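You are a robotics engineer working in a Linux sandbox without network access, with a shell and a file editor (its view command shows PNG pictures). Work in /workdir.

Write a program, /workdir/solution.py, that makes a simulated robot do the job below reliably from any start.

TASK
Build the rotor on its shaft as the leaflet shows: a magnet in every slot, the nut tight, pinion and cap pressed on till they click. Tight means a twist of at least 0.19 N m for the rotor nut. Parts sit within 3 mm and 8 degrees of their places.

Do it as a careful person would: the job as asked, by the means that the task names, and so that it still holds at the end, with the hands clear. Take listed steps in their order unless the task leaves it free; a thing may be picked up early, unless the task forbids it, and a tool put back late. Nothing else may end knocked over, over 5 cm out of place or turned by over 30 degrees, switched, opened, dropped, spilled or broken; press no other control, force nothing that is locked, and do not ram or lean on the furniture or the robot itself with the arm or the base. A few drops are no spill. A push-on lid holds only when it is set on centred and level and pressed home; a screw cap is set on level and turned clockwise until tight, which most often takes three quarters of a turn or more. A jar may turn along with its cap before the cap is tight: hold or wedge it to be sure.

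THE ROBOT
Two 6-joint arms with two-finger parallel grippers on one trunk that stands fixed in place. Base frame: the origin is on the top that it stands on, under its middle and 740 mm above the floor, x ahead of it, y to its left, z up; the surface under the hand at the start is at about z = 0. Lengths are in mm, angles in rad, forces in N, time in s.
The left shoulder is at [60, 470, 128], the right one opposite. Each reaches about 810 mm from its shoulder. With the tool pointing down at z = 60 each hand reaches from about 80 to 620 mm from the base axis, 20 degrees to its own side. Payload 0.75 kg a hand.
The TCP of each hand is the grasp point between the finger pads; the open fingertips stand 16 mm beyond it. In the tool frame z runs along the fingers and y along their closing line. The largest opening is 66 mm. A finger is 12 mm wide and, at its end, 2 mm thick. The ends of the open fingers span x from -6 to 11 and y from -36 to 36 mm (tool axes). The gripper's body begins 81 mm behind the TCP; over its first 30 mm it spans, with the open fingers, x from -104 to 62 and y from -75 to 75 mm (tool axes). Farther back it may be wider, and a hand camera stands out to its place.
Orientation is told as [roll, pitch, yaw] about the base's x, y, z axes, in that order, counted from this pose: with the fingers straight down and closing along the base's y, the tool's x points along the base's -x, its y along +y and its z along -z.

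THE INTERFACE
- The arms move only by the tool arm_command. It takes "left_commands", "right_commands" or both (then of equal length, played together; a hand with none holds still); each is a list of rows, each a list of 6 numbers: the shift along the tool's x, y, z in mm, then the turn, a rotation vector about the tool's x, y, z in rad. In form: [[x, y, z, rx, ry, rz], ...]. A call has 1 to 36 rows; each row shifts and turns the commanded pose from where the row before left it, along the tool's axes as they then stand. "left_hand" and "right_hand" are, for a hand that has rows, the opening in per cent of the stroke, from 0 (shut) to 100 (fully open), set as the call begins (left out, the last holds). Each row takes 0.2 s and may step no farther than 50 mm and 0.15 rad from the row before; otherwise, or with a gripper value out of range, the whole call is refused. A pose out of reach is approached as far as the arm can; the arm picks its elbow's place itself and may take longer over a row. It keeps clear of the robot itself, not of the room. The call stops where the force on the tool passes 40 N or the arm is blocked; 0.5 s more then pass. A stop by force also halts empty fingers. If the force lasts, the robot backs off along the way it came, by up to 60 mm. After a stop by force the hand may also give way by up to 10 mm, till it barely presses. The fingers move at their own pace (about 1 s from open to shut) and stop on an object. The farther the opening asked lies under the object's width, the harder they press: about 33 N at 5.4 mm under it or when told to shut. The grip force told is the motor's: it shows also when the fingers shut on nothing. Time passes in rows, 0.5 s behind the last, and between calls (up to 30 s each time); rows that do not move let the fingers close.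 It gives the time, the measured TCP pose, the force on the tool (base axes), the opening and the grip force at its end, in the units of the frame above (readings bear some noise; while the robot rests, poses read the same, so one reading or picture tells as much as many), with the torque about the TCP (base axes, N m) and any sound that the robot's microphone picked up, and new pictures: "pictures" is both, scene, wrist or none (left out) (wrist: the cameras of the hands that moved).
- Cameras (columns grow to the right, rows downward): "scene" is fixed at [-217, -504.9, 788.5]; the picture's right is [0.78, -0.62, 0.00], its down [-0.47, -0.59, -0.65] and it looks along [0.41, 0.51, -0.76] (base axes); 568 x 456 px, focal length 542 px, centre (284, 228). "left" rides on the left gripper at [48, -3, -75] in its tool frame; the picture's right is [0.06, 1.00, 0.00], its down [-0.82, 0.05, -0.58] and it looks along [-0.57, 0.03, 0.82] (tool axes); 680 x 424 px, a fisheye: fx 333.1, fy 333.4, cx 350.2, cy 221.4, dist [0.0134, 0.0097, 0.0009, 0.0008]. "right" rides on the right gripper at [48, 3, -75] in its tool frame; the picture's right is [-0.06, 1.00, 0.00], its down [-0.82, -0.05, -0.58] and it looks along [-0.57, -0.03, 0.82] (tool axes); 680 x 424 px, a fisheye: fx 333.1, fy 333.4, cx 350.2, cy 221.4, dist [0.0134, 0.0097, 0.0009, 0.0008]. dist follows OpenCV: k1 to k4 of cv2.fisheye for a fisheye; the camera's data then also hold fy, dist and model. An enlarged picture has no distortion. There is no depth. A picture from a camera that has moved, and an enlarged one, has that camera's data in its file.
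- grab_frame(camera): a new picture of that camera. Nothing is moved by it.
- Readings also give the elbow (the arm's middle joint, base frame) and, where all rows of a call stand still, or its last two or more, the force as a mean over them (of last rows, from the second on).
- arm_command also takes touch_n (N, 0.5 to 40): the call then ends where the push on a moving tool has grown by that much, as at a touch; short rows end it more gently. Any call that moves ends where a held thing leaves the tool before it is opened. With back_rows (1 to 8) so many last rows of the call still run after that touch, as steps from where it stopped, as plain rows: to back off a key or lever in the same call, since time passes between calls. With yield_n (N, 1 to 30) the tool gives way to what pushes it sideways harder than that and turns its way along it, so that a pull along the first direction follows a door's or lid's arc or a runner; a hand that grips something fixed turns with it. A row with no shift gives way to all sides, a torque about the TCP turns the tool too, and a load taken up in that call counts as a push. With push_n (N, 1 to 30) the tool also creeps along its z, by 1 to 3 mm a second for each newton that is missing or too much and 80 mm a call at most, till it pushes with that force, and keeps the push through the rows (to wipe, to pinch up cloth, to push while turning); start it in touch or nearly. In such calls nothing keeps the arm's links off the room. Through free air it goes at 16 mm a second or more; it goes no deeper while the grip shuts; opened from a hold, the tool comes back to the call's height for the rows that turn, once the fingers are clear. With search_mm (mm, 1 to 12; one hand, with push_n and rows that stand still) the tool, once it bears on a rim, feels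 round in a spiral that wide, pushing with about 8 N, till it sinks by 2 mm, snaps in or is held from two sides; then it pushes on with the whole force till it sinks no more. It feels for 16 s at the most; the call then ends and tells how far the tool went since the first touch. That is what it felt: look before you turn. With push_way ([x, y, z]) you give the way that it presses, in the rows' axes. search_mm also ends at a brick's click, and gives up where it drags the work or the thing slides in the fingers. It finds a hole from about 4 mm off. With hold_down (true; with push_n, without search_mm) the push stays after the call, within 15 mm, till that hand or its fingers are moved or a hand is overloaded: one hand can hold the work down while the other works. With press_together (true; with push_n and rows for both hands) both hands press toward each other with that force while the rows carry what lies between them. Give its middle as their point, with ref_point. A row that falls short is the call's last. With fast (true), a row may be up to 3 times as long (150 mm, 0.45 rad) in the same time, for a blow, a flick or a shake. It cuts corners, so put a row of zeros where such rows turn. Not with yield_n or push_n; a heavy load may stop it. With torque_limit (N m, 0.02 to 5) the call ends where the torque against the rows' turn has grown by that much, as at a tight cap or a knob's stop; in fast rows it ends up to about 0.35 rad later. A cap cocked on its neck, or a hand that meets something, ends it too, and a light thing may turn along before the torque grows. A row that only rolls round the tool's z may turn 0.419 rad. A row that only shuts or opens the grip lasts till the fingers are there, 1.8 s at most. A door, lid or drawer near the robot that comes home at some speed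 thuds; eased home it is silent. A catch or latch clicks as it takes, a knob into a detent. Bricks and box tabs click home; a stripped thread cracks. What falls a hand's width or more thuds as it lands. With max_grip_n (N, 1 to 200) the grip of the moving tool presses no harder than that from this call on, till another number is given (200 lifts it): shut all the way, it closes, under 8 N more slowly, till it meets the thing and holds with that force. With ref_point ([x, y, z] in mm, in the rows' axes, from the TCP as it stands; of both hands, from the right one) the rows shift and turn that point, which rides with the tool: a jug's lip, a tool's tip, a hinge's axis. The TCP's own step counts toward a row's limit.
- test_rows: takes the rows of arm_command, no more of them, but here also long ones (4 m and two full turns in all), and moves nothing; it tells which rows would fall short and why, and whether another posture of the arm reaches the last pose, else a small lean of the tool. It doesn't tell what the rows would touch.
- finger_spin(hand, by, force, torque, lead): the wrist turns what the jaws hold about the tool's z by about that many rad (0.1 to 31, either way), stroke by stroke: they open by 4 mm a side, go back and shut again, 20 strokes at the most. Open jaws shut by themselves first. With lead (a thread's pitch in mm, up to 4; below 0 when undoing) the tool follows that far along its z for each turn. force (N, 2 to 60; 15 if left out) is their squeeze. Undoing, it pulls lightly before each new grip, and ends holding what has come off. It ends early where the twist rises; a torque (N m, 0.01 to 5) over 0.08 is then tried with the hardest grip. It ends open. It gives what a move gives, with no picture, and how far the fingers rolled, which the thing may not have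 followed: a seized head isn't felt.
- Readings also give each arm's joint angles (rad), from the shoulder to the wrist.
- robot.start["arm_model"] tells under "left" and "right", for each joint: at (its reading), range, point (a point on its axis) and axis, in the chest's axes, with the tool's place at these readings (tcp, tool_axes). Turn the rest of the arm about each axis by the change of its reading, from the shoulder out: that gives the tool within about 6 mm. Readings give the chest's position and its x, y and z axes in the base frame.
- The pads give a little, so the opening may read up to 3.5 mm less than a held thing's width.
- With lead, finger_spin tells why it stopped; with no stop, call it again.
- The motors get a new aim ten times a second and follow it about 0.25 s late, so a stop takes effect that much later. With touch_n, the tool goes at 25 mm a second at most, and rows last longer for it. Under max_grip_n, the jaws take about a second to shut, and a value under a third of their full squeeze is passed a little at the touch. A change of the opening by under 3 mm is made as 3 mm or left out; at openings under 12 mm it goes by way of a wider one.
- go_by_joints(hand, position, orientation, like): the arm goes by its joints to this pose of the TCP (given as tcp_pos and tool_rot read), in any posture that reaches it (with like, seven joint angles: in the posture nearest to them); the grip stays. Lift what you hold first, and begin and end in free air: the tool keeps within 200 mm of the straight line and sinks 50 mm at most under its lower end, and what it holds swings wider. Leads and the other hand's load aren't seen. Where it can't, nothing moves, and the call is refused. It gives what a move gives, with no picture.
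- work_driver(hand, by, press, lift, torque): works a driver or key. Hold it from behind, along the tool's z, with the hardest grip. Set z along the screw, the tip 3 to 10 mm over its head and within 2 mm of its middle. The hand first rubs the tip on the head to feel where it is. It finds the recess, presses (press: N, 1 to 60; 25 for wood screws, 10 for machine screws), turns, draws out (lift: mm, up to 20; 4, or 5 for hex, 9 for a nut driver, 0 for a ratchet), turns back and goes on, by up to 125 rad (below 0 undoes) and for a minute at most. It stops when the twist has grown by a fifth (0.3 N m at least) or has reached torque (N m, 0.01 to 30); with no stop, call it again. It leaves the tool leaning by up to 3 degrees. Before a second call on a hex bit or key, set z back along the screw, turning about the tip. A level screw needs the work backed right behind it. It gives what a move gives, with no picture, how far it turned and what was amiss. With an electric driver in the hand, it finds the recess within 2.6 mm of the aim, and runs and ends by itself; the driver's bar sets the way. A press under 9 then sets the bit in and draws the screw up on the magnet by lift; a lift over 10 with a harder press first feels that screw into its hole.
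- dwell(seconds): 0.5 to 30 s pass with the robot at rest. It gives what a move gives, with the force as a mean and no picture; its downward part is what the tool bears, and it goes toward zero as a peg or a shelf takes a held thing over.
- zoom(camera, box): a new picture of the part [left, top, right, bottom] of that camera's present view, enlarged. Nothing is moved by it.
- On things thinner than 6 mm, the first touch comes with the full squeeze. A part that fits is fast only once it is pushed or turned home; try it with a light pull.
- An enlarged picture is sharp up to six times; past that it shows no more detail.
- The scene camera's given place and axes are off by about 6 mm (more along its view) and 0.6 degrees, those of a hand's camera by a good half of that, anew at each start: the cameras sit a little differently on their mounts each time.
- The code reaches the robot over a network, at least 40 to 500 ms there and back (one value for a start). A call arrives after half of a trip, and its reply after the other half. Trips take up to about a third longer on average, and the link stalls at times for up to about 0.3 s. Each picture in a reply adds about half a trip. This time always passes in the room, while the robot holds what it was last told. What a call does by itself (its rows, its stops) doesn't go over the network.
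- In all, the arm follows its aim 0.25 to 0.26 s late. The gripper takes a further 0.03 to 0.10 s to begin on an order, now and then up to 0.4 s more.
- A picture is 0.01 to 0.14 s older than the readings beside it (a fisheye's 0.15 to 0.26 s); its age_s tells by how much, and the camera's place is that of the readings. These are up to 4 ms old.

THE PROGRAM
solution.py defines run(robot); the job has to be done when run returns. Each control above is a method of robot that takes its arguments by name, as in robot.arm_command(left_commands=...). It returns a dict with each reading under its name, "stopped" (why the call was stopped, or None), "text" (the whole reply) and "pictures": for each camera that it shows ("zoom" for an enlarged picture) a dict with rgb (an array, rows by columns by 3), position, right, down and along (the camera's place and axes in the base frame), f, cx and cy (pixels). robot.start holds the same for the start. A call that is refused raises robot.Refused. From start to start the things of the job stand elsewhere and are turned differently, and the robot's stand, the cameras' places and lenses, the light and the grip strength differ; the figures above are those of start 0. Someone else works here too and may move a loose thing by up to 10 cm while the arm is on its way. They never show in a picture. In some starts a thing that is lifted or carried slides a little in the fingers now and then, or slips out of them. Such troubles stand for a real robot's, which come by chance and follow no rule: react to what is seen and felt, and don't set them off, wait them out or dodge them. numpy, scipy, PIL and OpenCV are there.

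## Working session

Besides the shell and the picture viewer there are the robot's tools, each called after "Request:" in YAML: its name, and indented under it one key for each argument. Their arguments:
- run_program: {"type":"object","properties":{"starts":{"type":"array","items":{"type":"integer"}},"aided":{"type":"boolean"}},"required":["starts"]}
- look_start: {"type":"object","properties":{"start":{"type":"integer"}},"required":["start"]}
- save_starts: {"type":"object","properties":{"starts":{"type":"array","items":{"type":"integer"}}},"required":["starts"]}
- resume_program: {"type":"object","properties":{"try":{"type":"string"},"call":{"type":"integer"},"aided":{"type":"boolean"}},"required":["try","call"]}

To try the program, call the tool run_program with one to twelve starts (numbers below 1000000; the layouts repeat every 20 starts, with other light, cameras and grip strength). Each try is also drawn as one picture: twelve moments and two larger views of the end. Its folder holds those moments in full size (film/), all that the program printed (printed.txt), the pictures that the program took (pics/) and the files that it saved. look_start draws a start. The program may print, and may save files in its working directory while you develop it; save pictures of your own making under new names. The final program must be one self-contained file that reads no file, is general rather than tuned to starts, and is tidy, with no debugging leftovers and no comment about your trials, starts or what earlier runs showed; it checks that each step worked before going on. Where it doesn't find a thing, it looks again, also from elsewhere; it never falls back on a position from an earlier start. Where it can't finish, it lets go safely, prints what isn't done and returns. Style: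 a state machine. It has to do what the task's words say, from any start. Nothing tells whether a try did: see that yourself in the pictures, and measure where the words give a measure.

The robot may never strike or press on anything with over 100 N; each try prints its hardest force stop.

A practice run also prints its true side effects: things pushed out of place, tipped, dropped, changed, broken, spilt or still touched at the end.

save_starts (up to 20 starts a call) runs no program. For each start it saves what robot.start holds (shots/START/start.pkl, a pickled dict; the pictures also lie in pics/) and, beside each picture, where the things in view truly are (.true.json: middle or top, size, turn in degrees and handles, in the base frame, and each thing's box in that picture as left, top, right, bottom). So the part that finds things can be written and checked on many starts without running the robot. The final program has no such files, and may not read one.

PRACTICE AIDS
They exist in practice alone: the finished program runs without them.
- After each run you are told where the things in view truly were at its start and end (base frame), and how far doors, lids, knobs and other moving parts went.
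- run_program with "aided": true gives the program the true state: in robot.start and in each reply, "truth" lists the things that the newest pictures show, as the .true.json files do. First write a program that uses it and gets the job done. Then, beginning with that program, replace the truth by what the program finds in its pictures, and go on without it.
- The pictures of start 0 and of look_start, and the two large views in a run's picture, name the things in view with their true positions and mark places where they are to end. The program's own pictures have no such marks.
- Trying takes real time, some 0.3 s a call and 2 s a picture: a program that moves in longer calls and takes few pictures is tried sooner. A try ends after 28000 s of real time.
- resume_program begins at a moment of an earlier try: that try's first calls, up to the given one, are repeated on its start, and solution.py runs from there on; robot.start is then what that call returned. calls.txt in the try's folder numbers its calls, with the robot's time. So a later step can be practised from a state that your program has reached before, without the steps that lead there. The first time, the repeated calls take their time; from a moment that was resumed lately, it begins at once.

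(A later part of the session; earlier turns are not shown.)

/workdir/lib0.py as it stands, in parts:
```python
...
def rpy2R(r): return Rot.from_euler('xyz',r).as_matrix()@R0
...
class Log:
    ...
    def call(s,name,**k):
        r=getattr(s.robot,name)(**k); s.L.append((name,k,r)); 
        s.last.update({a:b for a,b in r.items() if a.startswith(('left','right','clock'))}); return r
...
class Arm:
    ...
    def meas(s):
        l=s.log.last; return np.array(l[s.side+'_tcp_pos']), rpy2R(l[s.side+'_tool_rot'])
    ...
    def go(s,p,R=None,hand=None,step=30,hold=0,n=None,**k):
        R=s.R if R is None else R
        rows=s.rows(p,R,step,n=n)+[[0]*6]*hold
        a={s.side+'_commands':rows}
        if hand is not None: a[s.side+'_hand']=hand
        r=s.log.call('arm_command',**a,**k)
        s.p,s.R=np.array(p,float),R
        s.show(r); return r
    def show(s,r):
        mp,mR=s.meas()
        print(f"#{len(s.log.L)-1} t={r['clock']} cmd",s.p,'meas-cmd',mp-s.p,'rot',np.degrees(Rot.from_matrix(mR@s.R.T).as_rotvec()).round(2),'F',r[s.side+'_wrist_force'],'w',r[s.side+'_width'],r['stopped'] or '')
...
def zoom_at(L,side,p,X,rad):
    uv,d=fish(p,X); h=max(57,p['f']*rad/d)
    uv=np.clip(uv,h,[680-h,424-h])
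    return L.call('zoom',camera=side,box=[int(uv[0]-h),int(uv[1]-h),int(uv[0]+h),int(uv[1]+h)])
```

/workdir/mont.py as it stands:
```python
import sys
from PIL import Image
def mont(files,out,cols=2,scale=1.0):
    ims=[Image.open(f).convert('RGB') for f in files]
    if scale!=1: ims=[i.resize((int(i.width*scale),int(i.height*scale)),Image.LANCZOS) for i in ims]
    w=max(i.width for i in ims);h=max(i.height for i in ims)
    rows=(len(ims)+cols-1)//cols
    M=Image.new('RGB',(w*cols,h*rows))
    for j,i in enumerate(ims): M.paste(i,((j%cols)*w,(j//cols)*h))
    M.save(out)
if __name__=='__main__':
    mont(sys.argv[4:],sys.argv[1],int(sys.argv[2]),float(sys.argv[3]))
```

View /tmp/a.png

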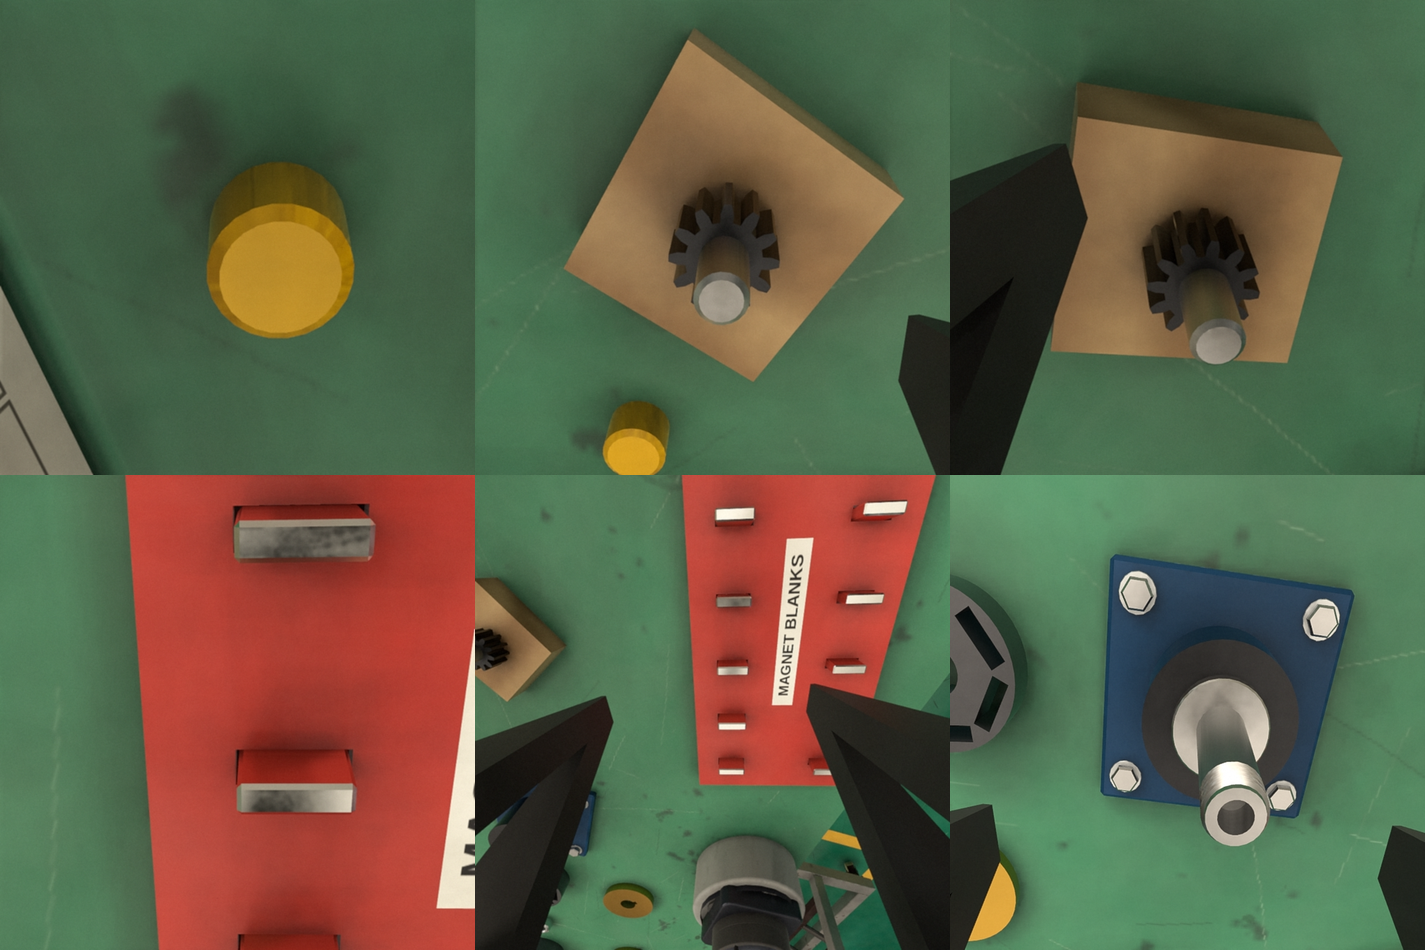

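```bash
mkdir -p /workdir/src; cd /workdir; cat > src/a_geom.py <<'E'
import cv2
import numpy as np
from scipy.spatial.transform import Rotation


# ---------------------------------------------------------------- frames

def rot(vector):
    return Rotation.from_rotvec(vector).as_matrix()


def rotvec(matrix):
    return Rotation.from_matrix(matrix).as_rotvec()


def frame(position=(0, 0, 0), rotation=None):
    pose = np.eye(4)
    pose[:3, 3] = position
    if rotation is not None:
        pose[:3, :3] = rotation
    return pose


def upright(x, y, z, yaw=0.0):
    return frame((x, y, z), rot([0, 0, yaw]))


def inv(pose):
    return frame(-pose[:3, :3].T @ pose[:3, 3], pose[:3, :3].T)


def apply(pose, points):
    return np.asarray(points, float) @ pose[:3, :3].T + pose[:3, 3]


def nudge(twist):
    """The pose that shifts by twist[:3] and turns by twist[3:]."""
    return frame(twist[:3], rot(twist[3:]))


def between(a, b):
    """Pose b in the axes of pose a, as shift and rotation vector."""
    step = inv(a) @ b
    return np.r_[step[:3, 3], rotvec(step[:3, :3])]


def wrap(angle, period=2 * np.pi):
    return (angle + period / 2) % period - period / 2


def yaw_of(pose):
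    return np.arctan2(pose[1, 0] - pose[0, 1], pose[0, 0] + pose[1, 1])


def tilt_of(pose):
    return np.arccos(np.clip(pose[2, 2], -1, 1))


def norm(vector):
    return float(np.linalg.norm(vector))
E
cat > /workdir/off0.py <<'E'
# offline dims estimation helper
import pickle,sys
sys.path.insert(0,'/workdir/src')
from a_geom import *
from scipy.optimize import least_squares
np.set_printoptions(suppress=True, precision=3, linewidth=200)
class Pic:
    def __init__(s,d):
        s.rgb=d['rgb']; s.f=d['f']; s.c=np.array([d['cx'],d['cy']])-0.5
        s.pose=frame(d['position'],Rotation.from_matrix(np.column_stack([d['right'],d['down'],d['along']])).as_matrix())
        s.img=cv2.GaussianBlur(s.rgb.astype(np.float32),(0,0),0.8)
    def project(s,X): return s.c+s.f*X[...,:2]/X[...,2:]
def circ(r,z,n=60,c=(0,0),a0=0,a1=2*np.pi):
    a=a0+(a1-a0)*(np.arange(n)+.5)/n
    return np.c_[c[0]+r*np.cos(a),c[1]+r*np.sin(a),np.full(n,z)],np.c_[-np.sin(a),np.cos(a),np.zeros(n)]
def seg(a,b,n=8):
    a=np.array(a,float);b=np.array(b,float);t=0.1+0.8*(np.arange(n)+.5)/n
    return a+t[:,None]*(b-a),np.tile((b-a)/np.linalg.norm(b-a),(n,1))
def poly(pts,z,n=8,closed=True):
    pts=[(*p,z) for p in pts]; m=len(pts)
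    L=[seg(pts[i],pts[(i+1)%m],n) for i in range(m if closed else m-1)]
    return np.vstack([l[0] for l in L]),np.vstack([l[1] for l in L])
def sil(r,z0,z1,eye,n=10):
    a=np.arctan2(eye[1],eye[0]); d=np.arccos(min(1,r/np.hypot(*eye[:2])))
    L=[seg((r*np.cos(a+s*d),r*np.sin(a+s*d),z0),(r*np.cos(a+s*d),r*np.sin(a+s*d),z1),n) for s in(-1,1)]
    return np.vstack([l[0] for l in L]),np.vstack([l[1] for l in L])
def hidden(P,eye,cyl):
    h=np.zeros(len(P),bool); D=eye-P
    for r,z0,z1 in cyl:
        t0=np.maximum((z0-P[:,2])/D[:,2],0); t1=(z1-0.05-P[:,2])/D[:,2]
        t=np.clip(-(P[:,:2]*D[:,:2]).sum(1)/(D[:,:2]**2).sum(1),t0,np.maximum(t0,t1))
        h|=(t1>t0)&(np.linalg.norm(P[:,:2]+t[:,None]*D[:,:2],axis=1)<r-0.1)
    return h
def search(pic,T,P,Tn,reach):
    uv=pic.project(apply(T,P)); d=pic.project(apply(T,P+0.1*Tn))-uv; d/=np.linalg.norm(d,axis=1)[:,None]+1e-12
    n=np.c_[-d[:,1],d[:,0]]; st=np.arange(-reach-2,reach+2.01,0.5)
    prof=0
    for k in(-1,0,1):
        xy=(uv[:,None]+st[None,:,None]*n[:,None]+k*d[:,None]).astype(np.float32)
        prof=prof+cv2.remap(pic.img,xy[...,0],xy[...,1],cv2.INTER_LINEAR,borderMode=cv2.BORDER_REPLICATE)/3
    g=np.linalg.norm(prof[:,3:]-prof[:,:-3],axis=2); s=(st[3:]+st[:-3])/2
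    pk=(g[:,1:-1]>=g[:,:-2])&(g[:,1:-1]>g[:,2:])
    sc=np.where(pk,np.sqrt(g[:,1:-1])*np.exp(-0.5*(s[1:-1]/reach)**2*2),0); i=sc.argmax(1)+1; r=np.arange(len(P))
    a,b,c=g[r,i-1],g[r,i],g[r,i+1]; off=s[i]+0.25*(a-c)/np.minimum(a-2*b+c,-1e-6)
    H,W=pic.img.shape[:2]
    ok=(sc.max(1)>0)&(b>4)&(uv>3).all(1)&(uv<[W-3,H-3]).all(1)
    return uv+off[:,None]*n,n,ok
def fitdims(pics,Ts,model,dims,free,reaches=(12,8,5,3,2,2),posew=None,verbose=True):
    dims=dict(dims); Ts=[T.copy() for T in Ts]
    for it,reach in enumerate(reaches):
        fr=free if it>0 else []
        C=[]
        for pic,T in zip(pics,Ts):
            eye=inv(T)[:3,3]; E,cyl=model(dims,eye); P=np.vstack([e[0] for e in E.values()]);Tn=np.vstack([e[1] for e in E.values()])
            q,n,ok=search(pic,T,P,Tn,reach); ok&=~hidden(P,eye,cyl); C.append((q,n,ok,eye))
        def res(x,full=False):
            d=dict(dims); d.update(zip(fr,x[:len(fr)])); out=[]
            for j,(pic,T,(q,n,ok,eye)) in enumerate(zip(pics,Ts,C)):
                tw=x[len(fr)+6*j:len(fr)+6*j+6]; T2=T@nudge(tw)
                E,_=model(d,eye); P=np.vstack([e[0] for e in E.values()])
                r=((pic.project(apply(T2,P))-q)*n).sum(1)
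                if full: out.append((r,ok,np.concatenate([[k]*len(e[0]) for k,e in E.items()]))); continue
                out+= [r[ok],tw*(posew if posew is not None else np.array([.01]*3+[.5]*3))]
            if full: return out
            out.append((x[:len(fr)]-[dims[k] for k in fr])*0.3)
            return np.concatenate(out)
        x0=np.r_[[dims[k] for k in fr],np.zeros(6*len(pics))]
        S=least_squares(res,x0,loss='cauchy',f_scale=max(0.4,reach/5),x_scale=np.r_[[1]*len(fr),([1]*3+[.01]*3)*len(pics)],max_nfev=25)
        full=res(S.x,True)
        dims.update(zip(fr,S.x[:len(fr)])); Ts=[T@nudge(S.x[len(fr)+6*j:len(fr)+6*j+6]) for j,T in enumerate(Ts)]
    if verbose:
        print({k:round(float(dims[k]),3) for k in free})
        r=np.concatenate([f[0][f[1]] for f in full]); nm=np.concatenate([f[2][f[1]] for f in full])
        print({str(k):(int((nm==k).sum()),round(float(np.median(np.abs(r[nm==k]))),2)) for k in dict.fromkeys(nm)})
    return Ts,dims
def draw(pic,T,model,dims,scale=1):
    im=cv2.resize(pic.rgb,None,fx=scale,fy=scale,interpolation=cv2.INTER_CUBIC); eye=inv(T)[:3,3]; E,cyl=model(dims,eye); P=np.vstack([e[0] for e in E.values()])
    P=P[~hidden(P,eye,cyl)]
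    for u in (pic.project(apply(T,P))+.5)*scale-.5: cv2.circle(im,tuple(np.round(u*16).astype(int).tolist()),20,(255,0,255),-1,cv2.LINE_AA,4)
    return im
def save(ims,path='/tmp/a.png',cols=3,scale=1):
    from PIL import Image
    h=max(i.shape[0] for i in ims);w=max(i.shape[1] for i in ims);cols=min(cols,len(ims));rows=-(-len(ims)//cols)
    M=np.zeros((h*rows,w*cols,3),np.uint8)
    for j,i in enumerate(ims): M[j//cols*h:j//cols*h+i.shape[0],j%cols*w:j%cols*w+i.shape[1]]=i
    if scale!=1: M=cv2.resize(M,None,fx=scale,fy=scale,interpolation=cv2.INTER_AREA)
    Image.fromarray(M).save(path)
def pnp(pic,obj,uv,T0):
    f=lambda x:np.r_[(pic.project(apply(T0@nudge(x),obj))-uv).ravel(),x[3:]*3]
    return T0@nudge(least_squares(f,np.zeros(6)).x)
def shift_to(pic,T,X,uv):
    Xc=apply(T,X); r=np.r_[(np.array(uv)-pic.c)/pic.f,1]; r*=np.linalg.norm(Xc)/np.linalg.norm(r)
    return frame(rotation=rot(np.cross(Xc,r)/np.linalg.norm(Xc)**2))@T
E
cat > /tmp/g1.py <<'E'
import sys; sys.path.insert(0,'/workdir')
from off0 import *
L=pickle.load(open('/workdir/runs/004_start14/log.pkl','rb'))
Z=lambda i:Pic(L[i][2]['pictures']['zoom'])
def core(d,eye):
    E={'out':circ(28,0,90),'bore':circ(d['rb'],0,40,a0=.4,a1=2*np.pi-.4),'bot':circ(28,-d['h'],60)}
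    E['key']=poly([(d['rb'],-d['kw']/2),(d['kr'],-d['kw']/2),(d['kr'],d['kw']/2),(d['rb'],d['kw']/2)],0,5,False)
    for k in range(6):
        R=rot([0,0,np.radians(d['ph']+60*k)])[:2,:2]
        E[f's{k}']=poly([R@p for p in [(d['r0'],-d['w']/2),(d['r1'],-d['w']/2),(d['r1'],d['w']/2),(d['r0'],d['w']/2)]],0,8)
    return E,[(28,-20,0)]
def ring(d,eye):
    E={'out':circ(28,0,90),'bore':circ(d['rb'],0,40,a0=.4,a1=2*np.pi-.4)}
    E['key']=poly([(d['rb'],-d['kw']/2),(d['kr'],-d['kw']/2),(d['kr'],d['kw']/2),(d['rb'],d['kw']/2)],0,5,False)
    return E,[]
p=Z(10); T0=inv(p.pose)@upright(198,263,20,np.radians(-161)); T=shift_to(p,T0,[0,0,0],[(1357-1088)/.8,298/.8])
d=dict(rb=8.3,kw=5,kr=11,ph=30,r0=18.5,r1=24.5,w=19,h=20)
Ts,d=fitdims([p],[T],core,d,list(d),reaches=(25,18,12,8,5,3,2,2)); ims=[draw(p,Ts[0],core,d)]
print('cam err',between(p.pose,upright(198,263,20,np.radians(-161))@inv(Ts[0]))*[1,1,1,57.3,57.3,57.3])
p=Z(13); T0=inv(p.pose)@upright(77,239,8,np.radians(156)); T=shift_to(p,T0,[0,0,0],[262/.8,(848-544)/.8])
Ts,d=fitdims([p],[T],ring,d,['rb','kw','kr'],reaches=(25,18,12,8,5,3,2,2)); ims+=[draw(p,Ts[0],ring,d)]
print('cam err',between(p.pose,upright(77,239,8,np.radians(156))@inv(Ts[0]))*[1,1,1,57.3,57.3,57.3])
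save(ims,scale=.8)
E
python3 /tmp/g1.py
```

```text
{'rb': 8.313, 'kw': 4.917, 'kr': 11.058, 'ph': 29.997, 'r0': 18.066, 'r1': 23.96, 'w': 18.905, 'h': 20.01}
{'out': (90, 0.11), 'bore': (40, 0.07), 'bot': (15, 0.14), 'key': (15, 0.03), 's0': (32, 0.06), 's1': (32, 0.05), 's2': (32, 0.08), 's3': (32, 0.1), 's4': (32, 0.05), 's5': (32, 0.06)}
cam err [ 4.341  1.691  1.771  1.073 -2.572  3.379]
{'rb': 8.306, 'kw': 4.9, 'kr': 11.048}
{'out': (90, 0.12), 'bore': (40, 0.07), 'key': (15, 0.03)}
cam err [ 4.693  2.789  1.581  1.291 -2.221  3.413]
```

View /tmp/a.png

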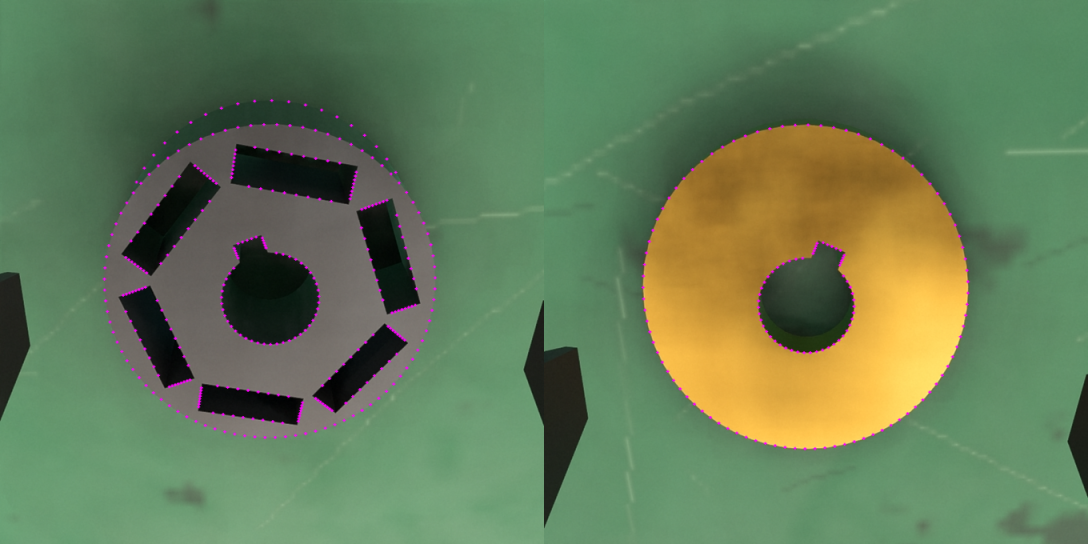

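```bash
cd /workdir; cat > /tmp/g2.py <<'E'
import sys; sys.path.insert(0,'/workdir')
from off0 import *
L=pickle.load(open('/workdir/runs/004_start14/log.pkl','rb'))
Z=lambda i:Pic(L[i][2]['pictures']['zoom'])
def fix(d,eye):
    a=d['a'];E={}
    E['plate']=poly([(a,a),(-a,a),(-a,-a),(a,-a)],d['zp'],14)
    for sx in(-1,1):
        for sy in(-1,1): E[f'w{sx}{sy}']=circ(d['rw'],d['zw'],16,(32*sx,32*sy))
    E['ped']=circ(d['rp'],d['zped'],50); E['col']=circ(d['rc'],d['zc'],40)
    E['top']=circ(d['rt'],d['zt'],30); E['hole']=circ(d['rh'],d['zt'],24)
    return E,[(d['rp'],0,d['zped']),(d['rc'],0,d['zc']),(8.2,0,d['zt']-1.2)]
d=dict(a=42,zp=5,rw=6,zw=7,rp=24,zped=36,rc=15,zc=44,rt=7,zt=114,rh=4.2)
p=Z(17); W=upright(203,-2,0,np.pi)
o=np.array([[32,32,7],[32,-32,7],[-32,32,7],[-32,-32,7]]); uv=(np.array([[676,665],[894,658],[706,881],[888,876]])-544)/.8
T=pnp(p,o,uv,inv(p.pose)@W); print(between(p.pose,W@inv(T))*[1,1,1,57.3,57.3,57.3])
for z in range(30,125,4): print(z,(p.project(apply(T,[0,0,z]))*.8+544).round(),(p.project(apply(T,[0,10,z]))*.8+544).round())
tool=lambda i:frame(L[i-1][2]['left_tcp_pos'])
pickle.dump(T,open('/tmp/T17.pkl','wb'))
Err=W@inv(T)@inv(p.pose)
ims=[]
for i in (17,20,23,26,29):
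    q=Z(i); ims.append(draw(q,inv(Err@q.pose)@W,fix,d))
save(ims,scale=.6)
E
python3 /tmp/g2.py
```

```text
[13.185  4.971  5.218  1.063 -2.739  3.812]
30 [788. 795.] [754. 796.]
34 [787. 798.] [753. 799.]
38 [787. 801.] [751. 802.]
42 [786. 804.] [750. 805.]
46 [785. 807.] [749. 808.]
50 [784. 811.] [747. 812.]
54 [784. 815.] [746. 816.]
58 [783. 818.] [744. 819.]
62 [782. 822.] [742. 823.]
66 [781. 826.] [741. 827.]
70 [780. 830.] [739. 832.]
74 [779. 835.] [737. 836.]
78 [778. 839.] [735. 841.]
82 [777. 844.] [733. 845.]
86 [776. 849.] [731. 850.]
90 [775. 854.] [729. 856.]
94 [774. 860.] [727. 861.]
98 [772. 866.] [724. 867.]
102 [771. 872.] [722. 873.]
106 [770. 878.] [719. 879.]
110 [768. 885.] [716. 886.]
114 [767. 892.] [713. 893.]
118 [765. 899.] [710. 900.]
122 [763. 907.] [707. 908.]
```

View /tmp/a.png

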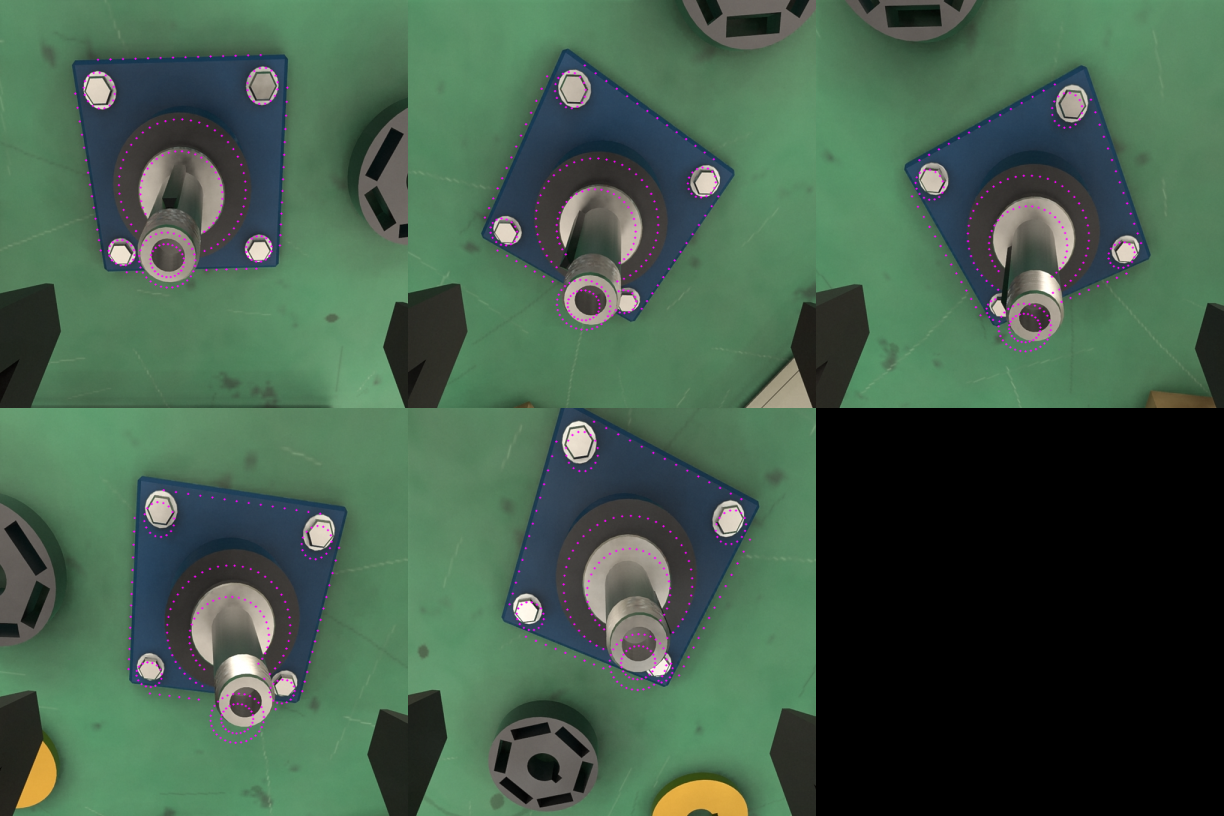

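```bash
cd /workdir; cat > /tmp/g2.py <<'E'
import sys,json; sys.path.insert(0,'/workdir')
from off0 import *
from PIL import Image
L=pickle.load(open('/workdir/runs/004_start14/log.pkl','rb'))
L3=pickle.load(open('/workdir/runs/003_start14/log.pkl','rb'))
Z=lambda i:Pic(L[i][2]['pictures']['zoom'])
def fix(d,eye):
    a=d['a'];E={}
    E['plate']=poly([(a,a),(-a,a),(-a,-a),(a,-a)],d['zp'],14)
    for sx in(-1,1):
        for sy in(-1,1): E[f'w{sx}{sy}']=circ(d['rw'],d['zw'],16,(32*sx,32*sy))
    E['ped']=circ(d['rp'],d['zped'],50); E['col']=circ(d['rc'],d['zc'],40)
    E['top']=circ(d['rt'],d['zt'],30); E['hole']=circ(d['rh'],d['zt'],24)
    return E,[(d['rp'],0,d['zped']),(d['rc'],0,d['zc']),(8.2,0,d['zt']-1.2)]
d=dict(a=41.5,zp=5,rw=6,zw=7,rp=25.5,zped=36,rc=15.8,zc=42,rt=7.3,zt=110,rh=4.2)
o=np.array([[32,32,7],[32,-32,7],[-32,32,7],[-32,-32,7]])
UV={17:[(99,90),(262,86),(121,253),(259,248),(168,256)],20:[(574-408,89),(706-408,181),(507-408,230),(628-408,300),(591-408,299)]}
W=upright(203,-2,0,np.pi); pics=[];Ts=[]
T=pickle.load(open('/tmp/T17.pkl','rb')); Err=W@inv(T)@inv(Z(17).pose)
top={17:(168,256),20:(591-408,299),23:(1034-816,317),26:(245,701-408),29:(637-408,650-408)}
bol={17:[(99,90),(262,86),(121,253),(259,248)],20:[(166,89),(298,181),(99,230),(219,300)],23:[(117,180),(256,103),(310,250)],26:[(161,100),(319,125),(150,259),(285,276)],29:[(172,34),(321,112),(118,200)]}
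for i in top:
    q=Z(i); T0=inv(Err@q.pose)@W; pr=q.project(apply(T0,o)); uv=np.array(bol[i])/.6
    idx=[np.argmin(np.linalg.norm(pr-u,axis=1)) for u in uv]
    pics.append(q); Ts.append(pnp(q,np.vstack([o[idx],[0,0,110]]),np.vstack([uv,np.array(top[i])/.6]),T0))
j=json.load(open('/workdir/runs/002_start14/pics/005_zoom.json')); j['rgb']=np.array(Image.open('/workdir/runs/002_start14/pics/005_zoom.png').convert('RGB'))
sp=Pic(j); T0=inv(sp.pose)@W; T0=shift_to(sp,T0,[0,0,110],np.array([368,152])/1.3); 
pics.append(sp);Ts.append(T0)
Ts,d=fitdims(pics,Ts,fix,d,[k for k in d if k!='zw'],reaches=(8,8,5,3,2,2))
for p,T in zip(pics,Ts): print(between(p.pose,W@inv(T))*[1,1,1,57.3,57.3,57.3])
pickle.dump((Ts,d),open('/tmp/fix.pkl','wb'))
save([draw(pics[i],Ts[i],fix,d,sc)[y:y+680,x:x+680] for i,sc,x,y in((0,1.6,130,130),(2,1.6,220,180),(5,1.8,180,130))],scale=.8)
E
python3 /tmp/g2.py
```

```text
{'a': 42.015, 'zp': 4.42, 'rw': 6.3, 'rp': 25.971, 'zped': 38.123, 'rc': 15.816, 'zc': 42.982, 'rt': 6.974, 'zt': 112.881, 'rh': 4.198}
{'plate': (298, 0.07), 'w-1-1': (80, 0.09), 'w-11': (91, 0.15), 'w1-1': (87, 0.18), 'w11': (85, 0.19), 'ped': (256, 0.1), 'col': (184, 0.48), 'top': (180, 0.11), 'hole': (144, 0.06)}
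[12.905  6.882  4.73   1.385 -2.671  3.817]
[12.666 -3.457 -1.488  0.523 -3.354  3.345]
[ 2.377 -8.873 -4.26  -0.63  -3.065  3.504]
[-8.342 -4.713 -1.115 -1.019 -2.17   4.18 ]
[-7.965  8.322  6.78   0.109 -1.331  4.764]
[-7.093 -2.514  6.075 -0.151  0.288 -0.511]
```

View /tmp/a.png

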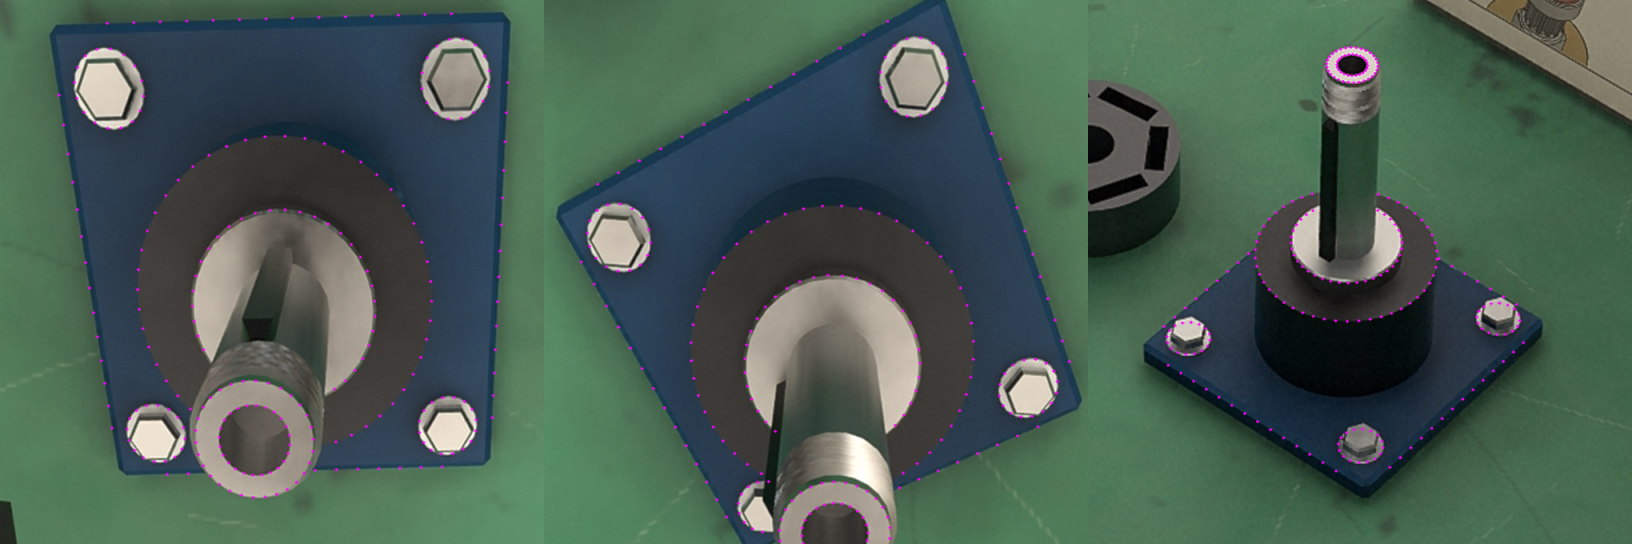

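```bash
cd /workdir
cat > solution.py <<'E'
import sys,os; sys.path.insert(0,'/workdir')
from lib0 import *; from kin0 import Kin
def run(robot):
    so=sys.stdout; sys.stdout=open('out.txt','w')
    L=Log(robot); A=Arm(L,'left'); B=Arm(L,'right')
    def look(A,X,dist,yaw,pitch,rad):
        R=Rot.from_euler('z',yaw).as_matrix()@rpy2R([0,pitch,0]); tcp=np.array(X)-R@[-dist*.3,0,dist]
        A.go(tcp+[0,0,50],R)
        r=A.go(tcp,R,hold=2,pictures='wrist')
        zoom_at(L,A.side,r['pictures'][A.side],X,rad)
        A.go(tcp+[0,0,50],R)
    A.go([250,300,200],rpy2R([0,0,0]))
    look(A,[303,228,5],50,-0.3,0.6,28)
    look(A,[204,196,5],50,-0.3,0.6,28)
    A.go([200,150,200],rpy2R([0,0,0]))
    look(A,[203,-2,100],50,-0.3,0.6,28)
    look(A,[203,-2,100],50,-1.4,0.6,28)
    A.go([200,100,220],rpy2R([0,0,0]))
    A.go([250,350,220],rpy2R([0,0,0]))
    B.go([250,-300,200],rpy2R([0,0,0]))
    look(B,[288,-181,10],55,1.0,0.6,28)
    look(B,[220,-161,40],55,0.3,0.6,35)
    look(B,[110,-264,20],50,np.radians(109),0.6,28)
    B.go([200,-150,190],rpy2R([0,0,1]))
    B.go([200,-20,170],rpy2R([0,0,1]))
    K=Kin(robot.start,'right')
    qr=lambda:np.array(L.last['right_joint angles'])[[0,1,3,4,5,6]]
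    q0=K.ik(B.p,B.R,qr()); out=[]
    def goq(q,**k):
        r=B.go(*K.fk(q),**k); out.append((q,qr(),K.ik(*B.meas(),qr()),r['clock']))
    for i in range(4): goq(q0)
    x=0
    for d in [3]*14+[-3]*28+[3]*14+[0]*3:
        x+=d; goq(q0+x*1e-3*np.array([1,-1,1,1,1,1]))
    for d in [60,0,0,-60,0,0,-60,0,0,60,0,0,35,-35,-35,35,1,1,1,1,1,1,1,1,1,1]:
        x+=d; goq(q0+x*1e-3*np.array([1,-1,1,1,1,1]))
    for p in ([200,-20,170],[200,-20,172],[200,-20,170],[210,-60,190]):
        r=L.call('go_by_joints',hand='right',position=p,orientation=[0,0,1]); B.p=np.array(p,float);B.R=rpy2R([0,0,1]); B.show(r); print(r['text'][:60]); B.go(B.p)
    pickle.dump((q0,out),open('q.pkl','wb'))
    L.save(); sys.stdout.close(); sys.stdout=so
E
```

```text
(no output)
```

Request:
run_program:
  starts: [14]

```text
start 14: the program ran to its end; ended at 135 s after 132 calls; force stops 0; side effects: none; picture: runs/005_start14/film.png
truly, at the start (base frame, mm): brass end ring middle [104.0, 97.0, 4.0], turned -141.0 degrees; brass end ring middle [77.0, 239.0, 4.0], turned 156.0 degrees; slotted rotor core middle [201.0, 90.0, 10.0], turned 156.0 degrees; slotted rotor core middle [198.0, 263.0, 10.0], turned -161.0 degrees; rotor magnet middle [0.0, -150.0, 16.0], turned -71.0 degrees; rotor magnet middle [12.0, -184.0, 16.0], turned -71.0 degrees; rotor magnet middle [24.0, -218.0, 16.0], turned -71.0 degrees; rotor magnet middle [36.0, -252.0, 16.0], turned -71.0 degrees; rotor magnet middle [48.0, -286.0, 16.0], turned -71.0 degrees; rotor magnet middle [60.0, -320.0, 16.0], turned -71.0 degrees; rotor magnet middle [62.0, -128.0, 16.0], turned -71.0 degrees; rotor magnet middle [74.0, -162.0, 16.0], turned -71.0 degrees; rotor magnet middle [86.0, -196.0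, 16.0], turned -71.0 degrees; rotor magnet middle [98.0, -230.0, 16.0], turned -71.0 degrees; rotor magnet middle [110.0, -264.0, 16.0], turned -71.0 degrees; rotor magnet middle [122.0, -298.0, 16.0], turned -71.0 degrees
truly, at the end (base frame, mm): brass end ring middle [104.0, 97.0, 4.0], turned -141.0 degrees; brass end ring middle [77.0, 239.0, 4.0], turned 156.0 degrees; slotted rotor core middle [201.0, 90.0, 10.0], turned 156.0 degrees; slotted rotor core middle [198.0, 263.0, 10.0], turned -161.0 degrees; rotor magnet middle [0.0, -150.0, 16.0], turned -71.0 degrees; rotor magnet middle [12.0, -184.0, 16.0], turned -71.0 degrees; rotor magnet middle [24.0, -218.0, 16.0], turned -71.0 degrees; rotor magnet middle [36.0, -252.0, 16.0], turned -71.0 degrees; rotor magnet middle [48.0, -286.0, 16.0], turned -71.0 degrees; rotor magnet middle [60.0, -320.0, 16.0], turned -71.0 degrees; rotor magnet middle [62.0, -128.0, 16.0], turned -71.0 degrees; rotor magnet middle [74.0, -162.0, 16.0], turned -71.0 degrees; rotor magnet middle [86.0, -196.0, 16.0], turned -71.0 degrees; rotor magnet middle [98.0, -230.0, 16.0], turned -71.0 degrees; rotor magnet middle [110.0, -264.0, 16.0], turned -71.0 degrees; rotor magnet middle [122.0, -298.0, 16.0], turned -71.0 degrees
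```

```bash
cd /workdir; D=$(ls -d runs/* | tail -1); tail -16 $D/out.txt | grep '#' | cut -c1-150; python3 - <<'E'
import pickle,glob,numpy as np,cv2
D=sorted(glob.glob('runs/*'))[-1]
L=pickle.load(open(D+'/log.pkl','rb'))
print([i for i,(n,k,r) in enumerate(L) if n=='zoom'],[i for i,(n,k,r) in enumerate(L) if 'reach' in r['text']])
q0,out=pickle.load(open(D+'/q.pkl','rb'))
A=np.array([np.r_[o[0]-q0,o[1]-q0,o[2]-q0] for o in out])*1e3
try:
    import matplotlib; print('mpl')
except Exception as e: print(e)
im=np.full((900,1500,3),255,np.uint8)
for j in range(6):
    ox,oy=(j%2)*750,(j//2)*300+150
    for y in range(-60,61,10): cv2.line(im,(ox,int(oy-y*2.3)),(ox+740,int(oy-y*2.3)),(220,220,220) if y else (120,120,120))
    for k,c in ((0,(0,0,0)),(6,(0,0,255)),(12,(255,0,0))):
        pts=np.c_[ox+np.arange(len(A))*8,oy-A[:,k+j]*2.3].astype(np.int32); cv2.polylines(im,[pts],False,c,1,cv2.LINE_AA)
cv2.imwrite('/tmp/b.png',im)
print((A[:,6:12]-A[:,12:]).std(0))
E
python3 mont.py /tmp/a.png 4 0.6 $D/pics/*zoom.png
```

```text
#126 t=129.2 cmd [200. -20. 170.] meas-cmd [ -1.7  -1.2 -16. ] rot [-2.49  0.37  0.02] F [-1.3, -0.3, -2.0] w 66.0 
#127 t=130.1 cmd [200. -20. 172.] meas-cmd [ -1.   -0.9 -17. ] rot [-2.31  0.33  0.02] F [-1.6, -5.7, -5.0] w 66.0 
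#128 t=131.0 cmd [200. -20. 172.] meas-cmd [ -0.9  -1.  -16.7] rot [-2.2   0.6   0.13] F [-2.9, -6.4, -6.2] w 66.0 
#129 t=131.9 cmd [200. -20. 170.] meas-cmd [ -0.7  -0.7 -14.4] rot [-2.16  0.56  0.13] F [0.2, 1.2, -1.4] w 66.0 
#130 t=132.7 cmd [200. -20. 170.] meas-cmd [ -0.6  -0.6 -14.3] rot [-2.19  0.52  0.01] F [-0.3, 0.5, -1.3] w 66.0 
#131 t=133.8 cmd [210. -60. 190.] meas-cmd [ -0.7   2.9 -17.5] rot [-2.41  0.8   0.13] F [5.0, 15.6, 2.7] w 66.0 
#132 t=134.6 cmd [210. -60. 190.] meas-cmd [ -0.9   2.4 -17.6] rot [-2.53  0.94  0.13] F [4.3, 15.7, 3.8] w 66.0 
[4, 8, 13, 17, 24, 28, 32] [11, 15, 20]
No module named 'matplotlib'
[0.71326737 0.79832945 1.05502936 0.92585785 1.21012775 0.80944161]
```

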